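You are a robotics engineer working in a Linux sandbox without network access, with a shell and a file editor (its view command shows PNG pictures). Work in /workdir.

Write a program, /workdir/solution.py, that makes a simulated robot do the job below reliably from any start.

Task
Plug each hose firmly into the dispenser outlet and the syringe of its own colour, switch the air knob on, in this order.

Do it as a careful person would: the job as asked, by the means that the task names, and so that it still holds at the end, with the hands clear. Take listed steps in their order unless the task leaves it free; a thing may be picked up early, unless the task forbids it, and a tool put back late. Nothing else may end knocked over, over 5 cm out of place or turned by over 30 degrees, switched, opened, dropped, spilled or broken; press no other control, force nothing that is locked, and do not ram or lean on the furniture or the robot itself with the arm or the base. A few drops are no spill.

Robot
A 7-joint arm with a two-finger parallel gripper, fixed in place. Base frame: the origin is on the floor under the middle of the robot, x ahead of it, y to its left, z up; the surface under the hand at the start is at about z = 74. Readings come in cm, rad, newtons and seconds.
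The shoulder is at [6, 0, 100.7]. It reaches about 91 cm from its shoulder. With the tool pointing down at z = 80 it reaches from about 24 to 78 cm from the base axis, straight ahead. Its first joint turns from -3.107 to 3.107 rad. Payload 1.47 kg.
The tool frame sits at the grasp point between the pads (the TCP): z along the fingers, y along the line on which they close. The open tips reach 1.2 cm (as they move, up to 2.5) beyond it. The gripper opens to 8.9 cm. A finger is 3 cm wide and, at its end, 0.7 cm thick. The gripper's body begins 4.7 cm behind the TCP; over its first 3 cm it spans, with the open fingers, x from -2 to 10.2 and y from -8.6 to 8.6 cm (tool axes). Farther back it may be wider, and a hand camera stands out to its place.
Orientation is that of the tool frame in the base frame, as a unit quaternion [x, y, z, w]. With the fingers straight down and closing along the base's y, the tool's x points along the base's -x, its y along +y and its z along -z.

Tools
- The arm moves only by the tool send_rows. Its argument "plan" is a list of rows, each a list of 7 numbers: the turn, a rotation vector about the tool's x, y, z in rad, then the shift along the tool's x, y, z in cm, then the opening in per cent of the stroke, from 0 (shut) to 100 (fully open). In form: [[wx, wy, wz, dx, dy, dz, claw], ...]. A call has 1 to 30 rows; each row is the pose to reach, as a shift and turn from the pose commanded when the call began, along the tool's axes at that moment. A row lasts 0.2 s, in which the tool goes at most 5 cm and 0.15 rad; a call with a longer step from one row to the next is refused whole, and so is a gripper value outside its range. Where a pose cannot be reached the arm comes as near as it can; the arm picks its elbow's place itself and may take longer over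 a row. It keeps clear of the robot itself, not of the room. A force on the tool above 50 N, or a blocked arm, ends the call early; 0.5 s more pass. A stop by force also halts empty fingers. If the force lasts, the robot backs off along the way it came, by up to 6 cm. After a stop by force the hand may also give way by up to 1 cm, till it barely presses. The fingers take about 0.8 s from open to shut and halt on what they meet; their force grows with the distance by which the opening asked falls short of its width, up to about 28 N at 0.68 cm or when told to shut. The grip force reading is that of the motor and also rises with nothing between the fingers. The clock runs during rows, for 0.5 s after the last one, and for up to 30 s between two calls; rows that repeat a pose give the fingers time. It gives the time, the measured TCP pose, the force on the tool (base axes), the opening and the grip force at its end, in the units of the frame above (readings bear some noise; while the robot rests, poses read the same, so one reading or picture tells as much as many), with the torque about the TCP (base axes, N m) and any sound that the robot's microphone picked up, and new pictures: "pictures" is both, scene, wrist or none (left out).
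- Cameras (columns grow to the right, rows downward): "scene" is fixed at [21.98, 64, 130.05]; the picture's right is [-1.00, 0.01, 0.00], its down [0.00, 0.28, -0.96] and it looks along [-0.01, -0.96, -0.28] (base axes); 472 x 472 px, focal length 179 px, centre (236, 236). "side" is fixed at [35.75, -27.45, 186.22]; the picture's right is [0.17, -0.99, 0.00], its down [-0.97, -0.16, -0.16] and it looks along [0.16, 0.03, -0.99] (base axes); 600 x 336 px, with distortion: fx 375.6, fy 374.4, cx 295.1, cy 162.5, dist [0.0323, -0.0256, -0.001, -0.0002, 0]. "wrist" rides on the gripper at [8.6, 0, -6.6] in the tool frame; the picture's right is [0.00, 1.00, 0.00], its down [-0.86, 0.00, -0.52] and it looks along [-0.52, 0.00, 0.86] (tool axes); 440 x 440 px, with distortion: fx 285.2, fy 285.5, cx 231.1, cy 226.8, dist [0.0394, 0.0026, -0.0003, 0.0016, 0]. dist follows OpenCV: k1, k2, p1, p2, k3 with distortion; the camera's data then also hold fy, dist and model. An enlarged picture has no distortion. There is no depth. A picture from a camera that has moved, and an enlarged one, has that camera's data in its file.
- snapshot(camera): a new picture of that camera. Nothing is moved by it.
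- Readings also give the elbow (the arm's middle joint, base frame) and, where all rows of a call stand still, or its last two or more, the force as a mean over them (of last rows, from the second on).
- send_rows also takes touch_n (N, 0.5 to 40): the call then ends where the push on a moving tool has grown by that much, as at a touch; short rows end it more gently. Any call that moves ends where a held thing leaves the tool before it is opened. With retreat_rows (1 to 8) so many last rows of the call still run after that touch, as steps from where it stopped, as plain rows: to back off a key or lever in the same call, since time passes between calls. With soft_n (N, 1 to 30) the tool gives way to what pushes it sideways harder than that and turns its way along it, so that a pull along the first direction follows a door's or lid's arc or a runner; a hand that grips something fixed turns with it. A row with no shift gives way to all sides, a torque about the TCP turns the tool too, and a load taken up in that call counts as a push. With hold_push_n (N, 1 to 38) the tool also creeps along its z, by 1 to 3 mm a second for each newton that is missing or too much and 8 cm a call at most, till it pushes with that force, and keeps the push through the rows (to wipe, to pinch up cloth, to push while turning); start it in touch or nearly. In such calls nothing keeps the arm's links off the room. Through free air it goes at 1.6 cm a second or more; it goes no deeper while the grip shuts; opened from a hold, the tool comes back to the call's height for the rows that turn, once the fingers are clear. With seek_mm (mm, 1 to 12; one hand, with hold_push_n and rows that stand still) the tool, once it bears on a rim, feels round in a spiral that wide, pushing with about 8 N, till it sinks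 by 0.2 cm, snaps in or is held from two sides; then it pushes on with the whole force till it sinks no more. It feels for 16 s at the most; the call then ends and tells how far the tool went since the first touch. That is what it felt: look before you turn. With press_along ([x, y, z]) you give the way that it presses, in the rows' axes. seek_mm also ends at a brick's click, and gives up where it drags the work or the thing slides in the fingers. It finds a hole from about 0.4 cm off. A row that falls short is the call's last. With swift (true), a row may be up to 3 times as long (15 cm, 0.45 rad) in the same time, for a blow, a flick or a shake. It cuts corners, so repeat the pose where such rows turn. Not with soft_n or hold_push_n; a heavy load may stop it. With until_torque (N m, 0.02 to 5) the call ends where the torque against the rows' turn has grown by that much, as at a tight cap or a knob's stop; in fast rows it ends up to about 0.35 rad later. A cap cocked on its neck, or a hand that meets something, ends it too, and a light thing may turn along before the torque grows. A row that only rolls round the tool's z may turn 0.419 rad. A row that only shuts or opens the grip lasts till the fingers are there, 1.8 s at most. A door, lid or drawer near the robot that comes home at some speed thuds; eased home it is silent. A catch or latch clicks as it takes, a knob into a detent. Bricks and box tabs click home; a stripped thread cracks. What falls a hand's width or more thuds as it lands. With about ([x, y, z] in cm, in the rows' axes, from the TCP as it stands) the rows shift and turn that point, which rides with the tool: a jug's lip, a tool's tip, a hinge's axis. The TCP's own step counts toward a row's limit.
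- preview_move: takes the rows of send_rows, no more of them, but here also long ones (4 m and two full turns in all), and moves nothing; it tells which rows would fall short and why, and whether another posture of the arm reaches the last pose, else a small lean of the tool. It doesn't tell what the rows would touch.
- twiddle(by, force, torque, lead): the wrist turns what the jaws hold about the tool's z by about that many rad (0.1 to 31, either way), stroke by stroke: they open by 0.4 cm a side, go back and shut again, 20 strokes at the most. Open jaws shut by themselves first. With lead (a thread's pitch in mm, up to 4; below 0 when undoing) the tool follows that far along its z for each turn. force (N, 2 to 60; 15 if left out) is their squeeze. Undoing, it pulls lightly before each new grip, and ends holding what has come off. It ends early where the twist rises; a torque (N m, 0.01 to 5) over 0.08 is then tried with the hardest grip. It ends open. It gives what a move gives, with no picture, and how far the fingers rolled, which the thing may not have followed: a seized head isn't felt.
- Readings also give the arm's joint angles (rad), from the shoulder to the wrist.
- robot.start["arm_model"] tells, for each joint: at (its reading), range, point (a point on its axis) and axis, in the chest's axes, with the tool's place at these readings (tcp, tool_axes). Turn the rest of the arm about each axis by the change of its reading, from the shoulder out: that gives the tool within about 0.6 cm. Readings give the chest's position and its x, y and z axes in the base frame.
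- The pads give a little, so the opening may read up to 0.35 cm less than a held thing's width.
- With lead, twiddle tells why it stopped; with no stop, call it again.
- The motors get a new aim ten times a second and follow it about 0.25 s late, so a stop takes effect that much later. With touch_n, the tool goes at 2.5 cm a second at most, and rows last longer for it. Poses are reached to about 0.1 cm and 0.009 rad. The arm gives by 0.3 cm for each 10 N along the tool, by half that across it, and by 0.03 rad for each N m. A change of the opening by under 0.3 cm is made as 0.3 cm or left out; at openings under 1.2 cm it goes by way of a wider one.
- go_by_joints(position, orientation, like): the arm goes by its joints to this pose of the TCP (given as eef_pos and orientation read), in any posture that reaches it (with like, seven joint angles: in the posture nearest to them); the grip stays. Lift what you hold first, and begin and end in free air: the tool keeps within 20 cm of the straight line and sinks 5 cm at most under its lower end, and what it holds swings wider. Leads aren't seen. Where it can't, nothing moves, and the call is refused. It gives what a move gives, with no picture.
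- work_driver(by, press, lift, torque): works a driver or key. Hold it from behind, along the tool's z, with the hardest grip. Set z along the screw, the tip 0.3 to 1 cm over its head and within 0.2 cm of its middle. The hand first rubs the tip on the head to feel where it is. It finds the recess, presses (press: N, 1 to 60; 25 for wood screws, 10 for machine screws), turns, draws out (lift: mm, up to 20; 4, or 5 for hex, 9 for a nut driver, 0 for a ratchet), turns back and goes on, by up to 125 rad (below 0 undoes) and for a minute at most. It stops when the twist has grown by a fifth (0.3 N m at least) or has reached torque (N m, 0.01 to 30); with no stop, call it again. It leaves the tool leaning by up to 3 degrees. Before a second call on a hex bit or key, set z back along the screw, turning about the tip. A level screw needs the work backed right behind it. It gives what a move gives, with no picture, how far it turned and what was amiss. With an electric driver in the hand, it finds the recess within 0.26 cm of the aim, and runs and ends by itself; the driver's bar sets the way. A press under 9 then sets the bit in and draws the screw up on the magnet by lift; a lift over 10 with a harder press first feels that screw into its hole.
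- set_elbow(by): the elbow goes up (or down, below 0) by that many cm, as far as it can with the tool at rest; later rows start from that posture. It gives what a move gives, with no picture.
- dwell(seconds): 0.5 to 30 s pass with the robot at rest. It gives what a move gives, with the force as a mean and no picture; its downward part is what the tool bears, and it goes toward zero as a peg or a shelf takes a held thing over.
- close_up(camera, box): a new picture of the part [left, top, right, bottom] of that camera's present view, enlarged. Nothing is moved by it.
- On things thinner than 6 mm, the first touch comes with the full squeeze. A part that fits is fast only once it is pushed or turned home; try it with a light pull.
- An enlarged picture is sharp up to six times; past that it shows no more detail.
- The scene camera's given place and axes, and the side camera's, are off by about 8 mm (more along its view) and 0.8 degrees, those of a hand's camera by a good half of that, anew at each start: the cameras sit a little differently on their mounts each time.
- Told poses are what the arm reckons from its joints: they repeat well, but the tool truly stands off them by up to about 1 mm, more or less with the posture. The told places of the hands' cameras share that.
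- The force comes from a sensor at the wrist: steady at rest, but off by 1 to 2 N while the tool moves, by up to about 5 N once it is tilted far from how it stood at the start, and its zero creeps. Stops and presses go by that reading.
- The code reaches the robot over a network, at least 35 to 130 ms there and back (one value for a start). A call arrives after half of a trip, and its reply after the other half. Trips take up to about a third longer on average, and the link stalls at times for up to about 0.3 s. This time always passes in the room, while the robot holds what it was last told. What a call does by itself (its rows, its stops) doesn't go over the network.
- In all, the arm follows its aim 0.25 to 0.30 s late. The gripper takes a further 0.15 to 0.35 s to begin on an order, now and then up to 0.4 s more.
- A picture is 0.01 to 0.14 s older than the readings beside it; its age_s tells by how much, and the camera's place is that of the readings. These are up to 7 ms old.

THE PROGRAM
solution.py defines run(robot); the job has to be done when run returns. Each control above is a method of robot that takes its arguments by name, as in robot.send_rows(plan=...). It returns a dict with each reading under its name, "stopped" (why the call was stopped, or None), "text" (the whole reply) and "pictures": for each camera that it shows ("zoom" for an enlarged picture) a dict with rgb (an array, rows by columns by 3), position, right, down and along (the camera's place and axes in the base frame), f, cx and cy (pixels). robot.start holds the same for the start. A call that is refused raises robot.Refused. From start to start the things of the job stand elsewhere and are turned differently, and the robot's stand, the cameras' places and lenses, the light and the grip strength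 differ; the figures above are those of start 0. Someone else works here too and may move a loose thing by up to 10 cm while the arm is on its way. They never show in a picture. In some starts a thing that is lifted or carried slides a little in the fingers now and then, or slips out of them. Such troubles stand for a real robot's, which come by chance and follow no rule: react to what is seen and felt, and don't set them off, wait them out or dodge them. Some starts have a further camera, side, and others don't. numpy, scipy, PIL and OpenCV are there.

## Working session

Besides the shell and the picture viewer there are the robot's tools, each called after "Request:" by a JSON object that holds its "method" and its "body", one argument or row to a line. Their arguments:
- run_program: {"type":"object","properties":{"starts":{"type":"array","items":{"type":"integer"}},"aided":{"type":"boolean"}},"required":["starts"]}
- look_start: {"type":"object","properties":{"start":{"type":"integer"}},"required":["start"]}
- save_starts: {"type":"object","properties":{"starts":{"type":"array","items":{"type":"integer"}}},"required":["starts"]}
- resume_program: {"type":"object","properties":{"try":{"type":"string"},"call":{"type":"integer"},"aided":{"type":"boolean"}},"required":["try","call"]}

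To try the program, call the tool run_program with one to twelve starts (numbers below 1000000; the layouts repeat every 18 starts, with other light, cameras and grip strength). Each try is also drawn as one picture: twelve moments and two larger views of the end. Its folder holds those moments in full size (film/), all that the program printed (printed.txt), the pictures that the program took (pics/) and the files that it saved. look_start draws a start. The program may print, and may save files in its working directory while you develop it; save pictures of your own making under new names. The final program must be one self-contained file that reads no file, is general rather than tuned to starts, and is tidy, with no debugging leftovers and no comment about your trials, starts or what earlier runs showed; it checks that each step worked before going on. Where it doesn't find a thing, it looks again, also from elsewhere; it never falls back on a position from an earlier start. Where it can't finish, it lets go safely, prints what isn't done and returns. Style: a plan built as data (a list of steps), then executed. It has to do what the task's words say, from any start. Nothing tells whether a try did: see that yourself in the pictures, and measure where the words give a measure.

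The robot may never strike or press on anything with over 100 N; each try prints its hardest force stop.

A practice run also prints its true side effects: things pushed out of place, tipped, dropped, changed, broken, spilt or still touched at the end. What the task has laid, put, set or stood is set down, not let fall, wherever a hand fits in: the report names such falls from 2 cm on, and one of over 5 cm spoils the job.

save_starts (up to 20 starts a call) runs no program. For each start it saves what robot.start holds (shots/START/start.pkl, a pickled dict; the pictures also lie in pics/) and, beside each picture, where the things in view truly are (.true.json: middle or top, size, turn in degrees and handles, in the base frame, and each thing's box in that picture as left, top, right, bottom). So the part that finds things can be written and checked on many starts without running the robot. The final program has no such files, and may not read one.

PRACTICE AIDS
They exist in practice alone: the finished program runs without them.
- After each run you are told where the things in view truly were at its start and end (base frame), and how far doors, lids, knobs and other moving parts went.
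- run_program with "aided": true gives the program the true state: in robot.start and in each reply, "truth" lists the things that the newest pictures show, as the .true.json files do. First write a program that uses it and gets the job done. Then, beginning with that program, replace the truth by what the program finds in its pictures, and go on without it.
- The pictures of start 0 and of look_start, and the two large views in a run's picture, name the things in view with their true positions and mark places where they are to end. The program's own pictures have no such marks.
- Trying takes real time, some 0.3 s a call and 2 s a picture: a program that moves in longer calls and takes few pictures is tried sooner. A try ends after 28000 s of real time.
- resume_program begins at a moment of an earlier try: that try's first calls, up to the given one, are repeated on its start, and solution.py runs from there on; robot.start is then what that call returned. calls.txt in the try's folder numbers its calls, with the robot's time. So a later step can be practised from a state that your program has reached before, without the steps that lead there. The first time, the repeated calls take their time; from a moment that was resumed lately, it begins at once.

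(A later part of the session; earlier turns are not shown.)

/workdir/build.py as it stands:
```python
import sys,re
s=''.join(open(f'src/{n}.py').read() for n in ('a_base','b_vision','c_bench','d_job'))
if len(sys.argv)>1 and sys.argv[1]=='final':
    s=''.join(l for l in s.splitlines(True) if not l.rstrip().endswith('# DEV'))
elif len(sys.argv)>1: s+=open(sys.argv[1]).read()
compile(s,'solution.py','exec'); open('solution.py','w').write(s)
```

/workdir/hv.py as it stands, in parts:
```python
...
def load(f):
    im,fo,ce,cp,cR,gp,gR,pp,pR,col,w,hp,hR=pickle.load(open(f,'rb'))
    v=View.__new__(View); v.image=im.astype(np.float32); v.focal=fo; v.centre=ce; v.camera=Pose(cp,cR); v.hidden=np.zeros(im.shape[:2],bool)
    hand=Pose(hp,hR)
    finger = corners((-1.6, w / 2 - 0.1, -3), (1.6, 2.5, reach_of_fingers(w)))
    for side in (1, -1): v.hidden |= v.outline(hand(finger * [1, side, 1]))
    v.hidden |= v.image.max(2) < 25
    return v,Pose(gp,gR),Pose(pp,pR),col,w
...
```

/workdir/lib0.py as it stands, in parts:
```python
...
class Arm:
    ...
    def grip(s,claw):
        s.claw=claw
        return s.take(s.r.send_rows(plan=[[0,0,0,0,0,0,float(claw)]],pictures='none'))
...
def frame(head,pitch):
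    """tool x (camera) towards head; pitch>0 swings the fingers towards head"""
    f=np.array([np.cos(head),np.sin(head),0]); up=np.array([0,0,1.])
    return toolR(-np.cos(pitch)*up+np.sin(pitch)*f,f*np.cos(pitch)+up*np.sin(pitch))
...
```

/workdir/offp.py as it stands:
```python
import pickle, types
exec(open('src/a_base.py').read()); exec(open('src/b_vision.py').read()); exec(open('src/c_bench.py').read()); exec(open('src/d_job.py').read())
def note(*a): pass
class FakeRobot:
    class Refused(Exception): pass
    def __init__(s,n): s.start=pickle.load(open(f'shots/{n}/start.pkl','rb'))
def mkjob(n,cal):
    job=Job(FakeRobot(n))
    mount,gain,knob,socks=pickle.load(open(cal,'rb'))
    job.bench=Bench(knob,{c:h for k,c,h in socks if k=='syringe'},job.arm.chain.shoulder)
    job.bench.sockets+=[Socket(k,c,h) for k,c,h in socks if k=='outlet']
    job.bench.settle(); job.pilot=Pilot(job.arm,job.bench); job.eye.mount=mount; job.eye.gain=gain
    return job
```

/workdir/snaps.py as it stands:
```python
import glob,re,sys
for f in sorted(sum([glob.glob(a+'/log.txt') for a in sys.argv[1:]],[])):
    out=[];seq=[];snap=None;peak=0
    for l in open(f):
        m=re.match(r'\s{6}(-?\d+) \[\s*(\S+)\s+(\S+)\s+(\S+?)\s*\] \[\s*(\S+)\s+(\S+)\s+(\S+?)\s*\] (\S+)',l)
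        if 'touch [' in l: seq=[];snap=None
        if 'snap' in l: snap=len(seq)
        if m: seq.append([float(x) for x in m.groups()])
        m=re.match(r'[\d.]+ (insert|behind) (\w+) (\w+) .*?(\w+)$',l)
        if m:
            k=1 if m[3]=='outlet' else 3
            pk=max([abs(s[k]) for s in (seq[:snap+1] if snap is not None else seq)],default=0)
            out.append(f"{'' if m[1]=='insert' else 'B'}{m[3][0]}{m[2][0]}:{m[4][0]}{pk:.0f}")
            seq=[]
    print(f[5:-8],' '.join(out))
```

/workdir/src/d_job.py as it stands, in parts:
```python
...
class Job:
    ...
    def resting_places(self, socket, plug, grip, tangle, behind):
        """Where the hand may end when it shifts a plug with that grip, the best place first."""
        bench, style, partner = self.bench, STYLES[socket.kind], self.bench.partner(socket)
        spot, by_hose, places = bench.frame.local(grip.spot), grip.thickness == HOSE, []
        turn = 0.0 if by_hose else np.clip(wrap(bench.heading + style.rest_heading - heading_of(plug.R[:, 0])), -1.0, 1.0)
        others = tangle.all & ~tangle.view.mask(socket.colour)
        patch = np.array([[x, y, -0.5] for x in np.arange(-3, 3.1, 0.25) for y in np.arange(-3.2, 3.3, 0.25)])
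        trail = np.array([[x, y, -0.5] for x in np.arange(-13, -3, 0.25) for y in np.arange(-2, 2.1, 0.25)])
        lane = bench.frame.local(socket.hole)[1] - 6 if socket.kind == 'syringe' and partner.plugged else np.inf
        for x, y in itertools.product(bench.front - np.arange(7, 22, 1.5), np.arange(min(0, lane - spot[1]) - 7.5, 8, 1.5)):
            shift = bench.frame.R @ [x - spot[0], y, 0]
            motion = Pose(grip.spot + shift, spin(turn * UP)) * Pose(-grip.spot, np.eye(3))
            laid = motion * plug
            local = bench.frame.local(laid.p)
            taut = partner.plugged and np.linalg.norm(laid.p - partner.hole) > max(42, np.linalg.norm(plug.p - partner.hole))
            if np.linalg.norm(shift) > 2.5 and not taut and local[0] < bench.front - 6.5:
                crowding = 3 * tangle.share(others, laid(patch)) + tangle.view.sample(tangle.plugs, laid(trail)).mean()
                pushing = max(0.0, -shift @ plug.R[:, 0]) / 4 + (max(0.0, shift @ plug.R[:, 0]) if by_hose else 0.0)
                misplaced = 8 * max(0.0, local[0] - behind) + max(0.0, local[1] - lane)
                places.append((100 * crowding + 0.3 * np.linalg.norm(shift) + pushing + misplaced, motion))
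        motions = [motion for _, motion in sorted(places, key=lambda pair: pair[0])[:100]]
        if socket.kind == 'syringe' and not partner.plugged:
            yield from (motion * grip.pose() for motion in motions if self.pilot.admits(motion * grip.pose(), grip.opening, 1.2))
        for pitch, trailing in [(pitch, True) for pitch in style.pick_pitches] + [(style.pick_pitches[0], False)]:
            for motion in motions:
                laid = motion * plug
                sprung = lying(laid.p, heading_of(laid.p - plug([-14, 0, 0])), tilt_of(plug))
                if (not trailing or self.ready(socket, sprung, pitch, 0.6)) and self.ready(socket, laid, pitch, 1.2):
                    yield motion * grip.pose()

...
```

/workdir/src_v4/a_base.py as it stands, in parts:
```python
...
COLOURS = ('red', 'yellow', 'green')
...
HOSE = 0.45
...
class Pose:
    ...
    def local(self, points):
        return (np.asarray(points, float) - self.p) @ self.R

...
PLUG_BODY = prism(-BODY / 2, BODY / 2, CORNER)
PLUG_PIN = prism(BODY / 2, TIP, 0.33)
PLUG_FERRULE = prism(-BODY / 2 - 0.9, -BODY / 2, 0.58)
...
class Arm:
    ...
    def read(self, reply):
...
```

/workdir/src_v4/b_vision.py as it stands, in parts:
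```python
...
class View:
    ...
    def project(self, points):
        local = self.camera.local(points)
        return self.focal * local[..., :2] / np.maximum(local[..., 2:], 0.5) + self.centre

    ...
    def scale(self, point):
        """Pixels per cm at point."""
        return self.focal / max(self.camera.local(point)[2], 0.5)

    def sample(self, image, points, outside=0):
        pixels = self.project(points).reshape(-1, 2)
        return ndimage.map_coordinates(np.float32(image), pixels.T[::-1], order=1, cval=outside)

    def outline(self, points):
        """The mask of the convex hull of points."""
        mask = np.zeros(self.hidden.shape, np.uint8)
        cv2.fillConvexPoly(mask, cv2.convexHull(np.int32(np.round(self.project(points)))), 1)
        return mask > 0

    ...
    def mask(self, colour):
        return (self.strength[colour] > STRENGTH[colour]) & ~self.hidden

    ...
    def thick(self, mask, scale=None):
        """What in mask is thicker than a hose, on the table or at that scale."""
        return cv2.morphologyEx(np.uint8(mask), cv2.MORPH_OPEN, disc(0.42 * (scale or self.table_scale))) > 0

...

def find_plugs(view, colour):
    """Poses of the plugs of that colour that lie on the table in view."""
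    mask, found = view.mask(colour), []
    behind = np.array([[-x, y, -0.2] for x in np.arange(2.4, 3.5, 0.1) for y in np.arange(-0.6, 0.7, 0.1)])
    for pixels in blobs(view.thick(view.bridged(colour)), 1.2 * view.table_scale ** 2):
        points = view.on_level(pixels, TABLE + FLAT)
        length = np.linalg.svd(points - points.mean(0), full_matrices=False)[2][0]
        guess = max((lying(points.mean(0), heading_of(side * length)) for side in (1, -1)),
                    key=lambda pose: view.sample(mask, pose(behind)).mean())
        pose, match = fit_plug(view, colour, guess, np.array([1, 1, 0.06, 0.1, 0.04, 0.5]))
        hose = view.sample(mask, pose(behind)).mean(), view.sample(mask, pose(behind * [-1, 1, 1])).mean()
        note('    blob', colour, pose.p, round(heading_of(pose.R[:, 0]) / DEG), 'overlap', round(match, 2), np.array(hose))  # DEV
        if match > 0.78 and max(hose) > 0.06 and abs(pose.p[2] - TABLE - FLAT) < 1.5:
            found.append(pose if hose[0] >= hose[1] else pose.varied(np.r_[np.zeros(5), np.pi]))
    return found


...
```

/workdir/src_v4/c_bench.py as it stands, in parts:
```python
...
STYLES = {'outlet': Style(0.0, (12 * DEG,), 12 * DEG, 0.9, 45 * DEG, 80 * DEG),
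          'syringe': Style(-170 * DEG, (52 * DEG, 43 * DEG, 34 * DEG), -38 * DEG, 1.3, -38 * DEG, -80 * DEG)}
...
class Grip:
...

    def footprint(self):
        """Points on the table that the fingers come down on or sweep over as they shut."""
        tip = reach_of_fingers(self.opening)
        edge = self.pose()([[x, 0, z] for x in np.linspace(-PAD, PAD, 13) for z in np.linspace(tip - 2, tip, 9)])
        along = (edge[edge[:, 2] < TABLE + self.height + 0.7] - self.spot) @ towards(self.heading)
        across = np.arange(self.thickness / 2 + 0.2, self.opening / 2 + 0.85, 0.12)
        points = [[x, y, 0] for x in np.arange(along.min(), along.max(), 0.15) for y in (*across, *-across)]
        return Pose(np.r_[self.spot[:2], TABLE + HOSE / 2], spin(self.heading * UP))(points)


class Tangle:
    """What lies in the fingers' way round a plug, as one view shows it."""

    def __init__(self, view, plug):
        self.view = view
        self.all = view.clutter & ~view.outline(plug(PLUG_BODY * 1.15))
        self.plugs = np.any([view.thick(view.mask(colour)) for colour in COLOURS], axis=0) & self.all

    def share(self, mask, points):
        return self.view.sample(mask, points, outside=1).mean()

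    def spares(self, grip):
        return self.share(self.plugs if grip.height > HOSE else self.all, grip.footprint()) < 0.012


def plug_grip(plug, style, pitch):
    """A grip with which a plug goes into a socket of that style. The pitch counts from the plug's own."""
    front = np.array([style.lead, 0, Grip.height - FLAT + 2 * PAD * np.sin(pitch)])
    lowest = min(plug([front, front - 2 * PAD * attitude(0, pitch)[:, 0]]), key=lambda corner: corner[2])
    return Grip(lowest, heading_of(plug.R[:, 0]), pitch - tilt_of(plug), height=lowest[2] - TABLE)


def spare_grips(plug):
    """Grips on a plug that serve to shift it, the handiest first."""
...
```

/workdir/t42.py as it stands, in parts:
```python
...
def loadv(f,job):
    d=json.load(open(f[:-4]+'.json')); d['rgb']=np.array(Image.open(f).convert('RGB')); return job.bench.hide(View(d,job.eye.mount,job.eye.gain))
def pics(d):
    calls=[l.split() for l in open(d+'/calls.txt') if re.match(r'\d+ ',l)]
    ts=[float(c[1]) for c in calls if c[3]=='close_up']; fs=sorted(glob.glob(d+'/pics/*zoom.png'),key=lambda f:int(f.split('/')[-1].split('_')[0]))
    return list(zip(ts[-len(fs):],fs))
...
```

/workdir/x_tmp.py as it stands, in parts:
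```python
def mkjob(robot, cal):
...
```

```bash
cd /workdir && cp -r src src_v5 && python - <<'EOF'
import re
p='src/c_bench.py'; s=open(p).read()
s=s.replace('''    def footprint(self):
        """Points on the table that the fingers come down on or sweep over as they shut."""
''','''    def footprint(self, skip):
        """Points on the table that the fingers come down on or sweep over, but for skip next to the thing."""
''')
s=s.replace("across = np.arange(self.thickness / 2 + 0.2, self.opening / 2 + 0.85, 0.12)","across = np.arange(self.thickness / 2 + skip, self.opening / 2 + 0.85, 0.12)")
old=s[s.index("class Tangle:"):s.index("def plug_grip")]
new='''class Tangle:
    """What lies in the fingers' way round a plug of that colour, as one view shows it."""

    def __init__(self, view, colour, plug):
        self.view = view
        self.others = view.clutter & ~view.mask(colour)
        self.all = view.clutter & ~view.outline(plug(PLUG_BODY * 1.15))
        self.plugs = np.any([view.thick(view.mask(each)) for each in COLOURS], axis=0) & self.all
        for other in itertools.chain(*[find_plugs(view, each) for each in COLOURS if each != colour]):
            self.plugs |= view.outline(other(PLUG_PIN)) | view.outline(other(PLUG_FERRULE))

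    def share(self, mask, points):
        return self.view.sample(mask, points, outside=1).mean()

    def spares(self, grip):
        """Whether the fingers miss the other plugs and, unless they stay above them, the hoses."""
        tests = [(self.plugs, 0.2)] + [(self.all, 0.2), (self.others, -0.04)] * (grip.height <= HOSE)
        return all(self.share(mask, grip.footprint(skip)) < 0.012 for mask, skip in tests)


'''
s=s.replace(old,new); open(p,'w').write(s)
p='src/b_vision.py'; s=open(p).read()
s=s.replace("def find_plugs(view, colour):","@lru_cache(maxsize=12)\ndef find_plugs(view, colour):"); open(p,'w').write(s)
p='src/d_job.py'; s=open(p).read()
s=re.sub(r"Tangle\(view, (\w+)\)",r"Tangle(view, socket.colour, \1)",s)
s=s.replace("        others = tangle.all & ~tangle.view.mask(socket.colour)\n","")
s=s.replace("tangle.share(others, laid(patch))","tangle.share(tangle.others, laid(patch))")
open(p,'w').write(s)
EOF
grep -n "Tangle(\|footprint\|tangle\." src/*.py | cut -c1-190
cat > t50.py <<'EOF'
exec(open('t42.py').read().split("if __name__")[0])
for d in sorted(glob.glob(sys.argv[1])):
    n=int(d.split('start')[1])%18; job=mkjob(n,d+'/cal.pkl'); P=pics(d)
    for l in open(d+'/log.txt'):
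        m=re.match(r'([\d.]+) free (\w+) (\w+) \[(.*?)\] (-?\d+) (\w+) (.*)',l)
        if not m or m[7]=='False' or m[6]=='False': continue
        t=float(m[1]); i=min(range(len(P)),key=lambda i:abs(P[i][0]-t-0.05))
        while json.load(open(P[i][1][:-4]+'.json'))['f']>300: i-=1
        while i+1<len(P) and json.load(open(P[i+1][1][:-4]+'.json'))['f']<300 and P[i+1][0]<t+0.3: i+=1
        v=loadv(P[i][1],job); p=job.bench.frame(np.array(m[4].split(),float))
        c=[q for q in find_plugs(v,m[2]) if np.linalg.norm(q.p-p)<1]
        if not c: print(d[5:],t,'no plug'); continue
        T=Tangle(v,m[2],c[0]); st=STYLES[m[3]]; out=[]
        for pitch in st.pick_pitches:
            g=plug_grip(c[0],st,pitch); old=T.share(T.all,g.footprint(0.2))<0.012
            out.append((int(old),int(T.spares(g)),round(float(T.share(T.others,g.footprint(-0.04))),3),round(float(T.share(T.plugs,g.footprint(0.2))),3)))
        sg=spare_grips(c[0]); oldp=np.any([v.thick(v.mask(e)) for e in COLOURS],axis=0)&T.all
        o=next((k for k,g in enumerate(sg) if T.share(oldp if g.height>HOSE else T.all,g.footprint(0.2))<0.012),None); nw=next((k for k,g in enumerate(sg) if T.spares(g)),None)
        flag='*' if any(a[0]!=a[1] for a in out) else '+' if o!=nw else ' '
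        if flag!=' ' or len(sys.argv)>2: print(flag,d[5:],t,P[i][1].split('/')[-1],m[2],m[3],out,o,nw)
EOF
time python t50.py 'runs/03[45]_*'
```

```text
src/c_bench.py:126:        self.top = ndimage.grey_dilation(self.top, footprint=disc(2))
src/c_bench.py:152:    def footprint(self, skip):
src/c_bench.py:179:        return all(self.share(mask, grip.footprint(skip)) < 0.012 for mask, skip in tests)
src/d_job.py:192:        return sum(grip.resembles(other) for other in self.tried) < 2 and tangle.spares(grip)
src/d_job.py:204:        style, tangle = STYLES[socket.kind], Tangle(view, socket.colour, plug)
src/d_job.py:230:            if plug: note(self.arm.clock, 'free', socket, self.bench.frame.local(plug.p), round(wrap(heading_of(plug.R[:, 0]) - self.bench.heading) / DEG), self.in_front(plu
src/d_job.py:291:        tangle = Tangle(view, socket.colour, plug)
src/d_job.py:307:        return self.drag(grips, lambda grip: self.pulls(plug.p, grip), Tangle(view, socket.colour, end))
src/d_job.py:313:        return self.drag(self.grips_on_hose(socket, view, unseen.p), lambda grip: self.pulls(unseen.p, grip), Tangle(view, socket.colour, unseen))
src/d_job.py:371:                crowding = 3 * tangle.share(tangle.others, laid(patch)) + tangle.view.sample(tangle.plugs, laid(trail)).mean()
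src/d_job.py:428:        if not (Tangle(view, socket.colour, plug).spares(narrow) and self.has_room(narrow)):Traceback (most recent call last):
  File "/workdir/t50.py", line 16, in <module>
    out.append((int(old),int(T.spares(g)),round(float(T.share(T.others,g.footprint(-0.04))),3),round(float(T.share(T.plugs,g.footprint(0.2))),3)))
                             ~~~~~~~~^^^
  File "<string>", line 178, in spares
TypeError: can't multiply sequence by non-int of type 'numpy.bool'

real	0m0.708s
user	0m0.718s
sys	0m0.084s
```

```bash
cd /workdir && python - <<'EOF'
p='src/c_bench.py'; s=open(p).read()
s=s.replace('''        tests = [(self.plugs, 0.2)] + [(self.all, 0.2), (self.others, -0.04)] * (grip.height <= HOSE)
        return all(self.share(mask, grip.footprint(skip)) < 0.012 for mask, skip in tests)
''','''        hoses = [] if grip.height > HOSE else [(self.all, 0.2), (self.others, -0.04)]
        return all(self.share(mask, grip.footprint(skip)) < 0.012 for mask, skip in [(self.plugs, 0.2), *hoses])
''')
open(p,'w').write(s)
EOF
time python t50.py 'runs/03[045]_*'
```

```text
* 030_start25 473.9 325_zoom.png red syringe [(1, 0, 0.029, 0.0), (1, 0, 0.024, 0.0), (1, 0, 0.018, 0.0)] 2 12
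* 030_start26 419.3 284_zoom.png yellow outlet [(0, 1, 0.186, 0.0)] 1 1
+ 030_start35 325.4 235_zoom.png green syringe [(0, 0, 0.054, 0.242), (0, 0, 0.056, 0.218), (0, 0, 0.072, 0.152)] 77 None
+ 030_start35 354.1 252_zoom.png green syringe [(0, 0, 0.091, 0.0), (0, 0, 0.083, 0.0), (0, 0, 0.079, 0.0)] 12 99
+ 034_start67 267.4 204_zoom.png green syringe [(0, 0, 0.151, 0.0), (0, 0, 0.154, 0.0), (0, 0, 0.164, 0.0)] 1 71
+ 034_start67 404.1 289_zoom.png red syringe [(0, 0, 0.053, 0.278), (0, 0, 0.033, 0.257), (0, 0, 0.021, 0.218)] 12 None
+ 035_start37 680.5 420_zoom.png red syringe [(0, 0, 0.32, 0.384), (0, 0, 0.312, 0.375), (0, 0, 0.298, 0.358)] 22 None
+ 035_start37 709.0 439_zoom.png red syringe [(0, 0, 0.278, 0.334), (0, 0, 0.273, 0.328), (0, 0, 0.26, 0.312)] 22 None
+ 035_start37 740.2 457_zoom.png red syringe [(0, 0, 0.269, 0.323), (0, 0, 0.26, 0.312), (0, 0, 0.246, 0.295)] 22 None
+ 035_start37 768.4 476_zoom.png red syringe [(0, 0, 0.259, 0.31), (0, 0, 0.251, 0.297), (0, 0, 0.236, 0.275)] 22 None
+ 035_start37 799.3 496_zoom.png red syringe [(0, 0, 0.172, 0.206), (0, 0, 0.162, 0.195), (0, 0, 0.147, 0.177)] 22 None
+ 035_start37 829.2 515_zoom.png red syringe [(0, 0, 0.076, 0.091), (0, 0, 0.07, 0.084), (0, 0, 0.06, 0.072)] 22 43
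+ 035_start42 321.5 237_zoom.png green syringe [(0, 0, 0.092, 0.0), (0, 0, 0.091, 0.0), (0, 0, 0.096, 0.0)] 77 99
+ 035_start87 459.4 311_zoom.png green syringe [(0, 0, 0.073, 0.0), (0, 0, 0.063, 0.0), (0, 0, 0.066, 0.0)] 12 99
+ 035_start87 487.4 330_zoom.png green syringe [(0, 0, 0.068, 0.0), (0, 0, 0.056, 0.0), (0, 0, 0.06, 0.0)] 12 99
* 035_start87 518.0 349_zoom.png green syringe [(1, 0, 0.023, 0.0), (1, 0, 0.02, 0.0), (1, 0, 0.025, 0.0)] 2 78
* 035_start87 536.8 363_zoom.png green syringe [(1, 0, 0.02, 0.0), (1, 0, 0.015, 0.0), (1, 0, 0.016, 0.0)] 2 78
* 035_start87 565.2 382_zoom.png green syringe [(0, 0, 0.053, 0.0), (1, 0, 0.051, 0.0), (0, 0, 0.067, 0.0)] 78 99
* 035_start87 584.1 395_zoom.png green syringe [(0, 0, 0.055, 0.0), (1, 0, 0.045, 0.0), (0, 0, 0.057, 0.0)] 30 99
real	0m52.623s
user	0m49.795s
sys	0m2.221s
```

```bash
cd /workdir && cat > t51.py <<'EOF'
exec(open('t42.py').read().split("if __name__")[0])
cases=[('030_start25',325,'red'),('030_start35',235,'green'),('034_start67',289,'red'),('035_start37',420,'red'),('035_start87',349,'green'),('034_start67',204,'green')]
tiles=[]
for d,k,c in cases:
    d='runs/'+d; n=int(d.split('start')[1])%18; job=mkjob(n,d+'/cal.pkl'); v=loadv(f'{d}/pics/{k:03d}_zoom.png',job)
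    p=min(find_plugs(v,c),key=lambda q:job.bench.frame.local(q.p)[1]); T=Tangle(v,c,p); x,y=v.project(p.p).astype(int); r=int(5*v.scale(p.p))
    im=np.uint8(np.clip(v.image,0,255)); im2=im.copy(); im2[T.plugs]=(im2[T.plugs]*0.5+[120,0,120]).astype(np.uint8)
    t=np.hstack([cv2.resize(np.pad(i,((r,r),(r,r),(0,0)))[y:y+2*r,x:x+2*r],(330,330),interpolation=cv2.INTER_CUBIC) for i in (im,im2)]); tiles.append(t)
    print(d,k,v.image.shape,v.scale(p.p))
Image.fromarray(np.vstack([np.hstack(tiles[i:i+2]) for i in range(0,6,2)])).save('m.png')
EOF
python t51.py
```

```text
runs/030_start25 325 (440, 440, 3) 7.197271326948591
runs/030_start35 235 (440, 440, 3) 7.144231490809947
runs/034_start67 289 (440, 440, 3) 7.142362447283258
runs/035_start37 420 (440, 440, 3) 7.22394464770729
runs/035_start87 349 (440, 440, 3) 7.221090856836679
runs/034_start67 204 (440, 440, 3) 7.152584430862391
```

View /workdir/m.png

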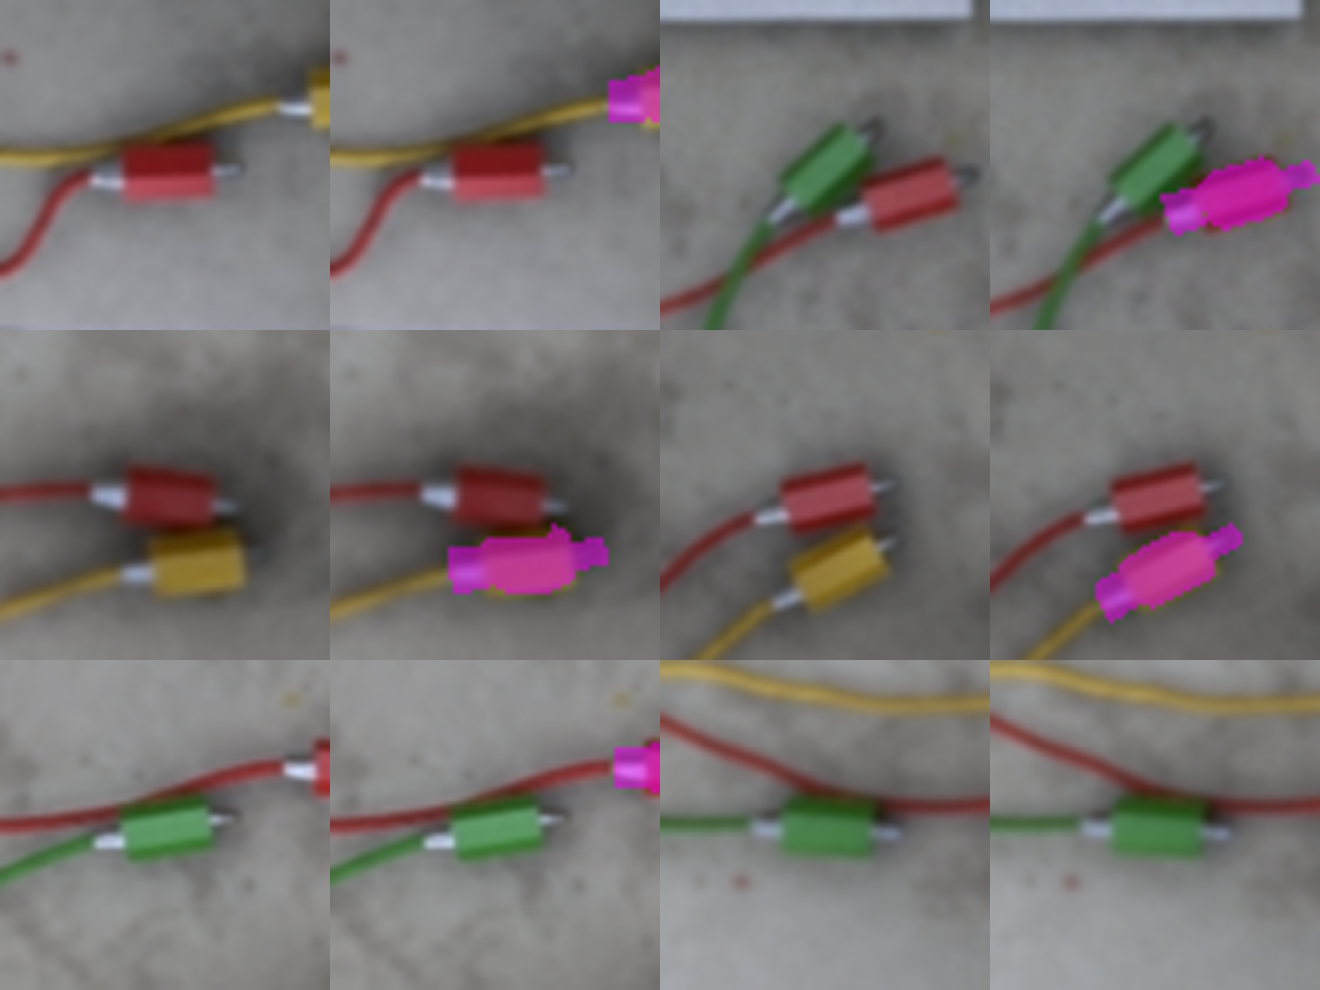

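```bash
cd /workdir && python build.py
```

```text
(no output)
```

Request:
{"method": "run_program", "body": {
  "starts": [55,105,43,44,48,50,52,53,54,56,57,60]
}}

```text
start 55: the program ran to its end; ended at 636 s after 385 calls; force stops 0; side effects: none; picture: runs/036_start55/film.png
truly, at the start (base frame, cm): yellow hose middle [32.6, 34.3, 74.3]; yellow hose plug middle [15.9, 51.9, 74.7], turned 44.0 degrees; yellow hose plug middle [49.3, 16.8, 74.7], turned -136.0 degrees; green hose middle [34.9, 26.3, 74.3]; green hose plug middle [18.2, 43.9, 74.7], turned 43.0 degrees; green hose plug middle [51.5, 8.8, 74.7], turned -137.0 degrees; red hose middle [47.2, 34.7, 74.6]; red hose plug middle [30.3, 52.3, 74.7], turned 50.0 degrees; red hose plug middle [67.2, 20.9, 74.7], turned -130.0 degrees; air knob middle [39.4, 52.0, 84.2], turned to 0.0 degrees (shut 0.0, open 90.0)
truly, at the end (base frame, cm): yellow hose middle [45.3, 32.2, 83.7]; yellow hose plug middle [36.9, 46.1, 78.5], turned -45.0 degrees; yellow hose plug middle [60.1, 24.8, 89.7], turned 85.0 degrees; green hose middle [42.5, 32.9, 81.3]; green hose plug middle [41.0, 42.0, 78.5], turned -44.0 degrees; green hose plug middle [50.9, 34.0, 89.7], turned 84.0 degrees; red hose middle [40.9, 35.5, 82.5]; red hose plug middle [32.8, 50.2, 78.5], turned -44.0 degrees; red hose plug middle [55.5, 29.4, 89.7], turned 85.0 degrees; air knob middle [39.4, 52.0, 84.2], turned to 90.0 degrees (shut 0.0, open 90.0)
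truly, parts that move: air knob turns from 0 (shut) to 90 (open) degrees: 0 at the start, 0 to 90 on the way, 90 at the end

start 105: the program ran to its end; ended at 953 s after 572 calls; force stops 0; side effects: none; picture: runs/036_start105/film.png
truly, at the start (base frame, cm): yellow hose middle [31.6, 15.8, 74.3]; yellow hose plug middle [14.4, 32.8, 74.7], turned 45.0 degrees; yellow hose plug middle [48.8, -1.2, 74.7], turned -135.0 degrees; green hose middle [42.0, 24.5, 74.4]; green hose plug middle [30.9, 45.4, 74.7], turned 35.0 degrees; green hose plug middle [53.8, 4.1, 74.7], turned -144.0 degrees; red hose middle [48.2, 20.8, 74.3]; red hose plug middle [29.9, 36.0, 74.7], turned 48.0 degrees; red hose plug middle [67.0, 6.1, 74.7], turned -131.0 degrees; air knob middle [39.4, 44.9, 84.2], turned to 0.0 degrees (shut 0.0, open 90.0)
truly, at the end (base frame, cm): yellow hose middle [45.5, 25.1, 83.8]; yellow hose plug middle [36.9, 39.0, 78.5], turned -44.0 degrees; yellow hose plug middle [60.1, 17.7, 89.7], turned 85.0 degrees; green hose middle [42.7, 26.6, 80.9]; green hose plug middle [41.0, 35.0, 78.5], turned -45.0 degrees; green hose plug middle [50.9, 26.8, 89.7], turned 85.0 degrees; red hose middle [44.1, 28.1, 81.8]; red hose plug middle [31.2, 41.9, 74.7], turned 21.0 degrees; red hose plug middle [55.5, 22.3, 89.7], turned 86.0 degrees; air knob middle [39.4, 44.9, 84.2], turned to 0.0 degrees (shut 0.0, open 90.0)
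truly, parts that move: air knob turns from 0 (shut) to 90 (open) degrees: 0 at the start, 0 to 0 on the way, 0 at the end
Not done:
  plug the third outlet (no plug is in the red outlet: the arm fell short)
  check all plugs (no plug is in the red outlet: the arm fell short)
  switch the air on (the air stays off, for no plug is home in the red outlet)

start 43: the program ran to its end; ended at 729 s after 449 calls; force stops 0; side effects: none; picture: runs/036_start43/film.png
truly, at the start (base frame, cm): yellow hose middle [24.3, 40.9, 74.3]; yellow hose plug middle [0.1, 41.2, 74.7], turned 89.0 degrees; yellow hose plug middle [48.5, 40.7, 74.7], turned -91.0 degrees; green hose middle [36.0, 56.2, 74.3]; green hose plug middle [11.7, 55.5, 74.7], turned 95.0 degrees; green hose plug middle [59.9, 60.1, 74.7], turned -85.0 degrees; red hose middle [29.3, 60.1, 74.8]; red hose plug middle [4.2, 57.3, 74.7], turned 100.0 degrees; red hose plug middle [51.9, 65.8, 74.7], turned -79.0 degrees; air knob middle [11.1, 64.6, 84.2], turned to 0.0 degrees (shut 0.0, open 90.0)
truly, at the end (base frame, cm): yellow hose middle [29.5, 54.7, 83.6]; yellow hose plug middle [13.5, 58.7, 78.5], turned 1.0 degrees; yellow hose plug middle [45.0, 60.0, 89.7], turned 131.0 degrees; green hose middle [29.2, 54.6, 82.0]; green hose plug middle [19.3, 58.7, 78.5], turned 1.0 degrees; green hose plug middle [32.0, 60.0, 89.7], turned 131.0 degrees; red hose middle [22.7, 53.9, 82.1]; red hose plug middle [7.7, 58.7, 78.5], turned 2.0 degrees; red hose plug middle [38.5, 60.0, 89.7], turned 99.0 degrees; air knob middle [11.1, 64.6, 84.2], turned to 90.0 degrees (shut 0.0, open 90.0)
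truly, parts that move: air knob turns from 0 (shut) to 90 (open) degrees: 0 at the start, 0 to 90 on the way, 90 at the end

start 44: the program ran to its end; ended at 709 s after 442 calls; force stops 0; side effects: none; picture: runs/036_start44/film.png
truly, at the start (base frame, cm): yellow hose middle [56.6, 10.7, 74.3]; yellow hose plug middle [44.8, 31.7, 74.7], turned 33.0 degrees; yellow hose plug middle [70.9, -9.1, 74.7], turned -147.0 degrees; green hose middle [47.3, 12.1, 74.3]; green hose plug middle [30.4, 29.4, 74.7], turned 44.0 degrees; green hose plug middle [64.3, -5.1, 74.7], turned -136.0 degrees; red hose middle [47.2, 24.1, 74.3]; red hose plug middle [31.3, 42.4, 74.7], turned 41.0 degrees; red hose plug middle [63.1, 5.9, 74.7], turned -139.0 degrees; air knob middle [53.5, 37.8, 84.2], turned to 0.0 degrees (shut 0.0, open 90.0)
truly, at the end (base frame, cm): yellow hose middle [59.2, 17.3, 83.3]; yellow hose plug middle [51.1, 32.0, 78.5], turned -43.0 degrees; yellow hose plug middle [74.3, 10.7, 89.7], turned 117.0 degrees; green hose middle [55.4, 17.6, 83.2]; green hose plug middle [55.1, 27.9, 78.5], turned -45.0 degrees; green hose plug middle [65.0, 19.8, 89.7], turned 89.0 degrees; red hose middle [55.4, 22.5, 83.6]; red hose plug middle [47.0, 36.1, 78.5], turned -45.0 degrees; red hose plug middle [69.7, 15.2, 89.7], turned 85.0 degrees; air knob middle [53.5, 37.8, 84.2], turned to 90.0 degrees (shut 0.0, open 90.0)
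truly, parts that move: air knob turns from 0 (shut) to 90 (open) degrees: 0 at the start, 0 to 90 on the way, 90 at the end

start 48: the program ran to its end; ended at 622 s after 408 calls; force stops 0; side effects: none; picture: runs/036_start48/film.png
truly, at the start (base frame, cm): yellow hose middle [32.2, 25.5, 74.3]; yellow hose plug middle [14.8, 42.4, 74.7], turned 46.0 degrees; yellow hose plug middle [49.6, 8.7, 74.7], turned -134.0 degrees; green hose middle [33.6, 36.5, 74.3]; green hose plug middle [15.1, 52.1, 74.7], turned 50.0 degrees; green hose plug middle [52.0, 20.6, 74.7], turned -133.0 degrees; red hose middle [43.2, 35.3, 74.3]; red hose plug middle [28.8, 54.8, 74.7], turned 37.0 degrees; red hose plug middle [58.3, 16.1, 74.7], turned -144.0 degrees; air knob middle [39.4, 52.0, 84.2], turned to 0.0 degrees (shut 0.0, open 90.0)
truly, at the end (base frame, cm): yellow hose middle [45.9, 31.7, 84.0]; yellow hose plug middle [36.9, 46.1, 78.5], turned -44.0 degrees; yellow hose plug middle [60.1, 24.8, 89.7], turned 95.0 degrees; green hose middle [41.1, 33.1, 81.8]; green hose plug middle [41.0, 42.0, 78.5], turned -45.0 degrees; green hose plug middle [50.9, 34.0, 89.8], turned 87.0 degrees; red hose middle [41.6, 36.8, 83.4]; red hose plug middle [32.8, 50.2, 78.5], turned -45.0 degrees; red hose plug middle [55.5, 29.4, 89.7], turned 85.0 degrees; air knob middle [39.4, 52.0, 84.2], turned to 90.0 degrees (shut 0.0, open 90.0)
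truly, parts that move: air knob turns from 0 (shut) to 90 (open) degrees: 0 at the start, 0 to 90 on the way, 90 at the end

start 50: the program ran to its end; ended at 563 s after 348 calls; force stops 0; side effects: none; picture: runs/036_start50/film.png
truly, at the start (base frame, cm): yellow hose middle [36.3, 14.2, 74.4]; yellow hose plug middle [19.0, 30.9, 74.7], turned 49.0 degrees; yellow hose plug middle [53.3, -3.0, 74.7], turned -135.0 degrees; green hose middle [31.9, 20.9, 74.3]; green hose plug middle [13.1, 35.8, 74.7], turned 51.0 degrees; green hose plug middle [50.8, 6.0, 74.7], turned -131.0 degrees; red hose middle [47.6, 13.5, 74.3]; red hose plug middle [34.8, 34.0, 74.7], turned 32.0 degrees; red hose plug middle [60.5, -7.0, 74.7], turned -148.0 degrees; air knob middle [46.5, 37.8, 84.2], turned to 0.0 degrees (shut 0.0, open 90.0)
truly, at the end (base frame, cm): yellow hose middle [52.5, 18.0, 83.8]; yellow hose plug middle [44.0, 32.0, 78.5], turned -44.0 degrees; yellow hose plug middle [67.2, 10.6, 89.8], turned 85.0 degrees; green hose middle [49.1, 18.1, 81.4]; green hose plug middle [48.1, 27.9, 78.5], turned -45.0 degrees; green hose plug middle [57.9, 19.7, 89.8], turned 87.0 degrees; red hose middle [48.9, 22.9, 83.0]; red hose plug middle [39.9, 36.1, 78.5], turned -33.0 degrees; red hose plug middle [62.5, 15.2, 89.7], turned 99.0 degrees; air knob middle [46.5, 37.8, 84.2], turned to 90.0 degrees (shut 0.0, open 90.0)
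truly, parts that move: air knob turns from 0 (shut) to 90 (open) degrees: 0 at the start, 0 to 90 on the way, 90 at the end

start 52: the program ran to its end; ended at 593 s after 386 calls; force stops 0; side effects: none; picture: runs/036_start52/film.png
truly, at the start (base frame, cm): yellow hose middle [48.0, 7.9, 74.3]; yellow hose plug middle [32.0, 26.0, 74.7], turned 42.0 degrees; yellow hose plug middle [64.1, -10.2, 74.7], turned -138.0 degrees; green hose middle [56.3, 8.7, 74.3]; green hose plug middle [41.1, 27.5, 74.7], turned 42.0 degrees; green hose plug middle [73.3, -8.8, 74.7], turned -138.0 degrees; red hose middle [45.2, 22.3, 74.3]; red hose plug middle [27.3, 38.5, 74.7], turned 48.0 degrees; red hose plug middle [63.1, 6.0, 74.7], turned -132.0 degrees; air knob middle [53.5, 37.8, 84.2], turned to 0.0 degrees (shut 0.0, open 90.0)
truly, at the end (base frame, cm): yellow hose middle [59.3, 17.9, 84.0]; yellow hose plug middle [51.1, 32.0, 78.5], turned -45.0 degrees; yellow hose plug middle [74.2, 10.6, 89.7], turned 85.0 degrees; green hose middle [56.3, 18.2, 82.5]; green hose plug middle [55.1, 27.8, 78.5], turned -44.0 degrees; green hose plug middle [65.0, 19.8, 89.7], turned 86.0 degrees; red hose middle [55.7, 22.6, 83.5]; red hose plug middle [46.9, 36.0, 78.5], turned -46.0 degrees; red hose plug middle [69.6, 15.2, 89.7], turned 85.0 degrees; air knob middle [53.5, 37.8, 84.2], turned to 90.0 degrees (shut 0.0, open 90.0)
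truly, parts that move: air knob turns from 0 (shut) to 90 (open) degrees: 0 at the start, 0 to 90 on the way, 90 at the end

start 53: the program ran to its end; ended at 682 s after 404 calls; force stops 0; side effects: none; picture: runs/036_start53/film.png
truly, at the start (base frame, cm): yellow hose middle [28.6, 29.3, 74.3]; yellow hose plug middle [13.6, 48.3, 74.7], turned 38.0 degrees; yellow hose plug middle [43.6, 10.2, 74.7], turned -142.0 degrees; green hose middle [48.7, 30.5, 74.5]; green hose plug middle [31.7, 47.7, 74.7], turned 48.0 degrees; green hose plug middle [67.7, 15.3, 74.7], turned -132.0 degrees; red hose middle [42.6, 32.2, 74.3]; red hose plug middle [24.4, 48.2, 74.7], turned 49.0 degrees; red hose plug middle [60.8, 16.2, 74.7], turned -131.0 degrees; air knob middle [42.9, 48.4, 84.2], turned to 0.0 degrees (shut 0.0, open 90.0)
truly, at the end (base frame, cm): yellow hose middle [48.8, 28.4, 83.5]; yellow hose plug middle [40.5, 42.6, 78.5], turned -44.0 degrees; yellow hose plug middle [63.6, 21.2, 89.7], turned 101.0 degrees; green hose middle [45.5, 29.3, 81.2]; green hose plug middle [44.6, 38.5, 78.5], turned -44.0 degrees; green hose plug middle [54.4, 30.4, 89.7], turned 56.0 degrees; red hose middle [45.3, 33.4, 83.4]; red hose plug middle [36.4, 46.7, 78.5], turned -44.0 degrees; red hose plug middle [59.0, 25.8, 89.7], turned 86.0 degrees; air knob middle [42.9, 48.4, 84.2], turned to 90.0 degrees (shut 0.0, open 90.0)
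truly, parts that move: air knob turns from 0 (shut) to 90 (open) degrees: 0 at the start, 0 to 90 on the way, 90 at the end

start 54: the program ran to its end; ended at 556 s after 355 calls; force stops 0; side effects: none; picture: runs/036_start54/film.png
truly, at the start (base frame, cm): yellow hose middle [44.5, -17.7, 74.3]; yellow hose plug middle [45.4, 6.5, 74.7], turned -2.0 degrees; yellow hose plug middle [43.7, -41.9, 74.7], turned 178.0 degrees; green hose middle [57.1, -34.7, 74.3]; green hose plug middle [53.9, -10.6, 74.7], turned 8.0 degrees; green hose plug middle [60.4, -58.6, 74.7], turned -172.0 degrees; red hose middle [51.7, -13.8, 74.3]; red hose plug middle [50.0, 10.3, 74.7], turned 4.0 degrees; red hose plug middle [53.3, -38.0, 74.7], turned -176.0 degrees; air knob middle [69.6, -11.1, 84.2], turned to 0.0 degrees (shut 0.0, open 90.0); green bangle middle [47.0, 20.4, 74.4], turned 143.0 degrees; wide blue bangle middle [55.7, 20.4, 74.7], turned 124.0 degrees
truly, at the end (base frame, cm): yellow hose middle [59.8, -29.3, 84.0]; yellow hose plug middle [63.7, -13.5, 78.5], turned -89.0 degrees; yellow hose plug middle [65.0, -45.0, 89.7], turned 40.0 degrees; green hose middle [59.4, -27.3, 81.2]; green hose plug middle [63.7, -19.3, 78.5], turned -89.0 degrees; green hose plug middle [64.9, -32.0, 89.8], turned 42.0 degrees; red hose middle [60.0, -23.3, 83.6]; red hose plug middle [63.7, -7.7, 78.5], turned -89.0 degrees; red hose plug middle [65.0, -38.5, 89.7], turned 41.0 degrees; air knob middle [69.6, -11.1, 84.2], turned to 90.0 degrees (shut 0.0, open 90.0)
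truly, parts that move: air knob turns from 0 (shut) to 90 (open) degrees: 0 at the start, 0 to 90 on the way, 90 at the end

start 56: the program ran to its end; ended at 601 s after 391 calls; force stops 0; side effects: none; picture: runs/036_start56/film.png
truly, at the start (base frame, cm): yellow hose middle [36.8, 18.2, 74.3]; yellow hose plug middle [18.4, 33.9, 74.7], turned 50.0 degrees; yellow hose plug middle [55.2, 2.5, 74.7], turned -130.0 degrees; green hose middle [50.4, 21.4, 74.4]; green hose plug middle [37.7, 41.8, 74.7], turned 31.0 degrees; green hose plug middle [63.4, 1.1, 74.7], turned -151.0 degrees; red hose middle [39.7, 26.6, 74.4]; red hose plug middle [20.2, 39.4, 74.7], turned 56.0 degrees; red hose plug middle [59.5, 14.4, 74.7], turned -117.0 degrees; air knob middle [46.5, 44.9, 84.2], turned to 0.0 degrees (shut 0.0, open 90.0)
truly, at the end (base frame, cm): yellow hose middle [52.4, 24.9, 83.8]; yellow hose plug middle [44.0, 39.0, 78.5], turned -44.0 degrees; yellow hose plug middle [67.1, 17.7, 89.7], turned 85.0 degrees; green hose middle [48.6, 25.5, 81.2]; green hose plug middle [48.1, 34.9, 78.5], turned -43.0 degrees; green hose plug middle [58.0, 26.9, 89.7], turned 85.0 degrees; red hose middle [48.4, 29.6, 83.5]; red hose plug middle [39.9, 43.1, 78.5], turned -44.0 degrees; red hose plug middle [62.6, 22.3, 89.7], turned 85.0 degrees; air knob middle [46.5, 44.9, 84.2], turned to 90.0 degrees (shut 0.0, open 90.0)
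truly, parts that move: air knob turns from 0 (shut) to 90 (open) degrees: 0 at the start, 0 to 90 on the way, 90 at the end

start 57: the program ran to its end; ended at 545 s after 351 calls; force stops 0; side effects: none; picture: runs/036_start57/film.png
truly, at the start (base frame, cm): yellow hose middle [44.1, -32.9, 74.3]; yellow hose plug middle [41.5, -8.9, 74.7], turned 6.0 degrees; yellow hose plug middle [46.8, -57.0, 74.7], turned -174.0 degrees; green hose middle [50.7, -18.9, 74.3]; green hose plug middle [54.5, 5.0, 74.7], turned -10.0 degrees; green hose plug middle [46.4, -42.7, 74.7], turned 165.0 degrees; red hose middle [56.5, -29.7, 74.3]; red hose plug middle [57.7, -5.6, 74.7], turned -3.0 degrees; red hose plug middle [55.3, -54.0, 74.7], turned 177.0 degrees; air knob middle [69.6, -11.1, 84.2], turned to 0.0 degrees (shut 0.0, open 90.0)
truly, at the end (base frame, cm): yellow hose middle [59.9, -29.5, 83.4]; yellow hose plug middle [63.7, -13.5, 78.5], turned -90.0 degrees; yellow hose plug middle [65.0, -45.0, 89.7], turned 40.0 degrees; green hose middle [58.0, -26.6, 81.2]; green hose plug middle [63.7, -19.3, 78.5], turned -89.0 degrees; green hose plug middle [65.0, -32.0, 89.7], turned 40.0 degrees; red hose middle [60.7, -23.4, 83.2]; red hose plug middle [63.6, -7.7, 78.5], turned -93.0 degrees; red hose plug middle [65.0, -38.5, 89.7], turned 41.0 degrees; air knob middle [69.6, -11.1, 84.2], turned to 90.0 degrees (shut 0.0, open 90.0)
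truly, parts that move: air knob turns from 0 (shut) to 90 (open) degrees: 0 at the start, 0 to 90 on the way, 90 at the end

start 60: the program ran to its end; ended at 599 s after 391 calls; force stops 0; side effects: none; picture: runs/036_start60/film.png
truly, at the start (base frame, cm): yellow hose middle [57.6, 11.4, 74.4]; yellow hose plug middle [38.5, 26.0, 74.8], turned 49.0 degrees; yellow hose plug middle [76.8, -3.1, 74.7], turned -128.0 degrees; green hose middle [50.5, 19.5, 74.4]; green hose plug middle [32.9, 35.7, 74.7], turned 47.0 degrees; green hose plug middle [68.5, 4.0, 74.7], turned -125.0 degrees; red hose middle [62.7, 21.6, 74.3]; red hose plug middle [43.9, 36.7, 74.7], turned 54.0 degrees; red hose plug middle [83.2, 8.3, 74.7], turned -126.0 degrees; air knob middle [53.5, 44.9, 84.2], turned to 0.0 degrees (shut 0.0, open 90.0)
truly, at the end (base frame, cm): yellow hose middle [60.8, 24.9, 83.3]; yellow hose plug middle [51.1, 39.0, 78.5], turned -43.0 degrees; yellow hose plug middle [74.2, 17.8, 89.7], turned 85.0 degrees; green hose middle [56.5, 25.8, 81.2]; green hose plug middle [55.2, 34.9, 78.5], turned -44.0 degrees; green hose plug middle [65.0, 26.9, 89.7], turned 87.0 degrees; red hose middle [56.7, 29.1, 82.7]; red hose plug middle [47.0, 43.1, 78.4], turned -35.0 degrees; red hose plug middle [69.6, 22.3, 89.7], turned 88.0 degrees; air knob middle [53.5, 44.9, 84.2], turned to 90.0 degrees (shut 0.0, open 90.0)
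truly, parts that move: air knob turns from 0 (shut) to 90 (open) degrees: 0 at the start, 0 to 90 on the way, 90 at the end
```

```bash
cd /workdir; cat lg2.sh; ./lg2.sh runs/036_start105 | cut -c1-220 | head -90
```

```text
#!/bin/bash
for d in "$@"; do echo "== $d"; grep -v '^      \|blob' $d/log.txt | sed 's/the commanded pose.*//' | grep "free \|MISHAP\|mishap\|FAILED\|refused\|shift \|rim\|left the\|draw out\|its limit\|put back\|resting.*, [1-9][0-9]*)\]" | sed 's/np.True_/T/g; s/np.False_/F/g; s/np.float64//g' | cut -c1-130; done
== runs/036_start105
88.5 free green syringe [-18.89 -39.16  74.81] -97 True False
88.5 free red syringe [ -8.14 -47.05  74.79] -87 False False
   shift [ -8.18 -46.35  74.79] -87 12 1.732 0.1 [-3.42  1.51  0.  ] 6
123.4 free red syringe [-11.72 -46.62  74.8 ] -90 True False
123.4 free yellow syringe [-26.1  -39.38  74.74] -88 True False
126.5 free green outlet [-5.63  6.28 74.8 ] 80 True [(True, False)]
   shift [-9.89 -6.96 74.23] 46 25 0.45 0.1 [-10.82  -3.8    0.  ] 6
159.9 free green outlet [-11.23   0.12  74.78] 46 True [(False, True)]
   resting 0.977 [((0.979), 8)]
   shift [-10.79   0.54  74.92] 44 12 1.732 0.1 [-5.94  6.27  0.  ] 6
194.0 free green outlet [-16.39   5.82  74.78] 79 True [(True, True)]
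246.4 free yellow outlet [-26.17   9.14  74.74] 90 True [(True, True)]
298.7 free red outlet [-13.62   0.47  74.75] 80 True [(True, False)]
   shift [-13.47   1.18  74.75] 81 12 1.732 0.1 [-2.73  1.5   0.  ] 6
325.9 free red outlet [-16.38   1.73  74.76] 85 True [(True, True)]
418.5 MISHAP the arm fell short
425.7 MISHAP the arm fell short
433.8 MISHAP the arm fell short
441.9 MISHAP the arm fell short
450.0 MISHAP the arm fell short
457.4 MISHAP the arm fell short
465.1 MISHAP the arm fell short
473.0 MISHAP the arm fell short
481.0 MISHAP the arm fell short
482.6 FAILED plug the third outlet no plug is in the red outlet: the arm fell short
490.3 free green syringe [-17.19 -33.52  74.77] -81 True [(False, True), (False, True), (False, True)]
   shift [-17.19 -32.75  74.75] -84 -15 1.732 0.1 [-3.58  1.49  0.  ] 6
519.9 free green syringe [-20.68 -32.21  74.75] -82 True [(False, True), (False, True), (False, True)]
   shift [-20.58 -32.13  74.75] -96 -15 1.732 0.1 [5.85 0.   0.  ] 6
550.5 free green syringe [-15.26 -32.64  74.75] -86 True [(False, True), (False, True), (False, True)]
   shift [-15.16 -32.57  74.75] 79 12 1.732 0.1 [-2.65  0.01  0.  ] 6
577.8 free green syringe [-17.95 -32.99  74.75] -93 True [(False, True), (False, True), (False, True)]
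   shift [-17.81 -32.97  74.75] -94 0 1.732 0.51 [-2.9  0.   0. ] 6
606.3 free green syringe [-21.   -33.31  74.75] -87 True [(False, True), (False, True), (False, True)]
   shift [-20.91 -33.26  74.75] -88 0 1.732 0.51 [6.19 0.   0.  ] 6
637.4 free green syringe [-14.85 -33.42  74.77] -76 True [(True, True), (True, True), (True, True)]
705.9 free red syringe [-18.19 -41.33  74.81] -49 True [(True, True), (True, True), (True, True)]
774.9 free yellow syringe [-26.09 -39.33  74.75] -86 True [(True, True), (True, True), (True, True)]
875.1 MISHAP the arm fell short
882.4 MISHAP the arm fell short
889.3 MISHAP the arm fell short
896.2 MISHAP the arm fell short
903.9 MISHAP the arm fell short
911.9 MISHAP the arm fell short
920.0 MISHAP the arm fell short
928.0 MISHAP the arm fell short
936.1 MISHAP the arm fell short
944.1 MISHAP the arm fell short
945.7 FAILED check all plugs no plug is in the red outlet: the arm fell short
947.5 FAILED switch the air on the air stays off, for no plug is home in the red outlet
```

```bash
cd /workdir && grep -H -i -E "mishap|FAILED|put back" runs/036_*/log.txt | grep -v start105 | sed 's/runs\///' | cut -c1-200; python snaps.py 'runs/036_*' | tail -90
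```

```text
036_start44/log.txt:169.6 MISHAP the fingers came down on something
036_start50/log.txt:248.8 MISHAP there is no free way for the plug
036_start50/log.txt:296.7 MISHAP there is no free way for the plug
036_start52/log.txt:100.5 MISHAP the plug has slid too far in the fingers
036_start105 og:h19 oy:h19 or:s33 sg:h20 sr:h17 sy:h21
036_start43 og:h26 oy:h28 or:h16 sg:s26 Bsg:h26 sr:h25 sy:h21
036_start44 og:s15 Bog:h25 oy:h29 or:s15 Bor:h25 sg:s26 Bsg:h26 sr:h21 sy:h22
036_start48 og:s15 Bog:h16 oy:h26 or:s29 Bor:h30 sg:h17 sr:h17 sy:s29 Bsy:h30
036_start50 og:h15 oy:h27 or:h25 sg:h17 sr:h24 sy:h16
036_start52 og:h29 oy:h19 or:h20 sg:s27 Bsg:h26 sr:h21 sy:h21
036_start53 og:h23 oy:h20 or:h24 sg:h17 sr:h24 sy:h25
036_start54 og:h19 oy:h23 or:h26 sg:h26 sr:h24 sy:h17
036_start55 og:h19 oy:s16 Boy:h29 or:h20 sg:h16 sr:h17 sy:h24
036_start56 og:h27 oy:h19 or:s29 Bor:h34 sg:h17 sr:h21 sy:h21
036_start57 og:h23 oy:h20 or:s26 Bor:h24 sg:h25 sr:h22 sy:h21
036_start60 og:h23 oy:h19 or:h24 sg:h17 sr:s26 Bsr:h26 sy:s26 Bsy:h23
```

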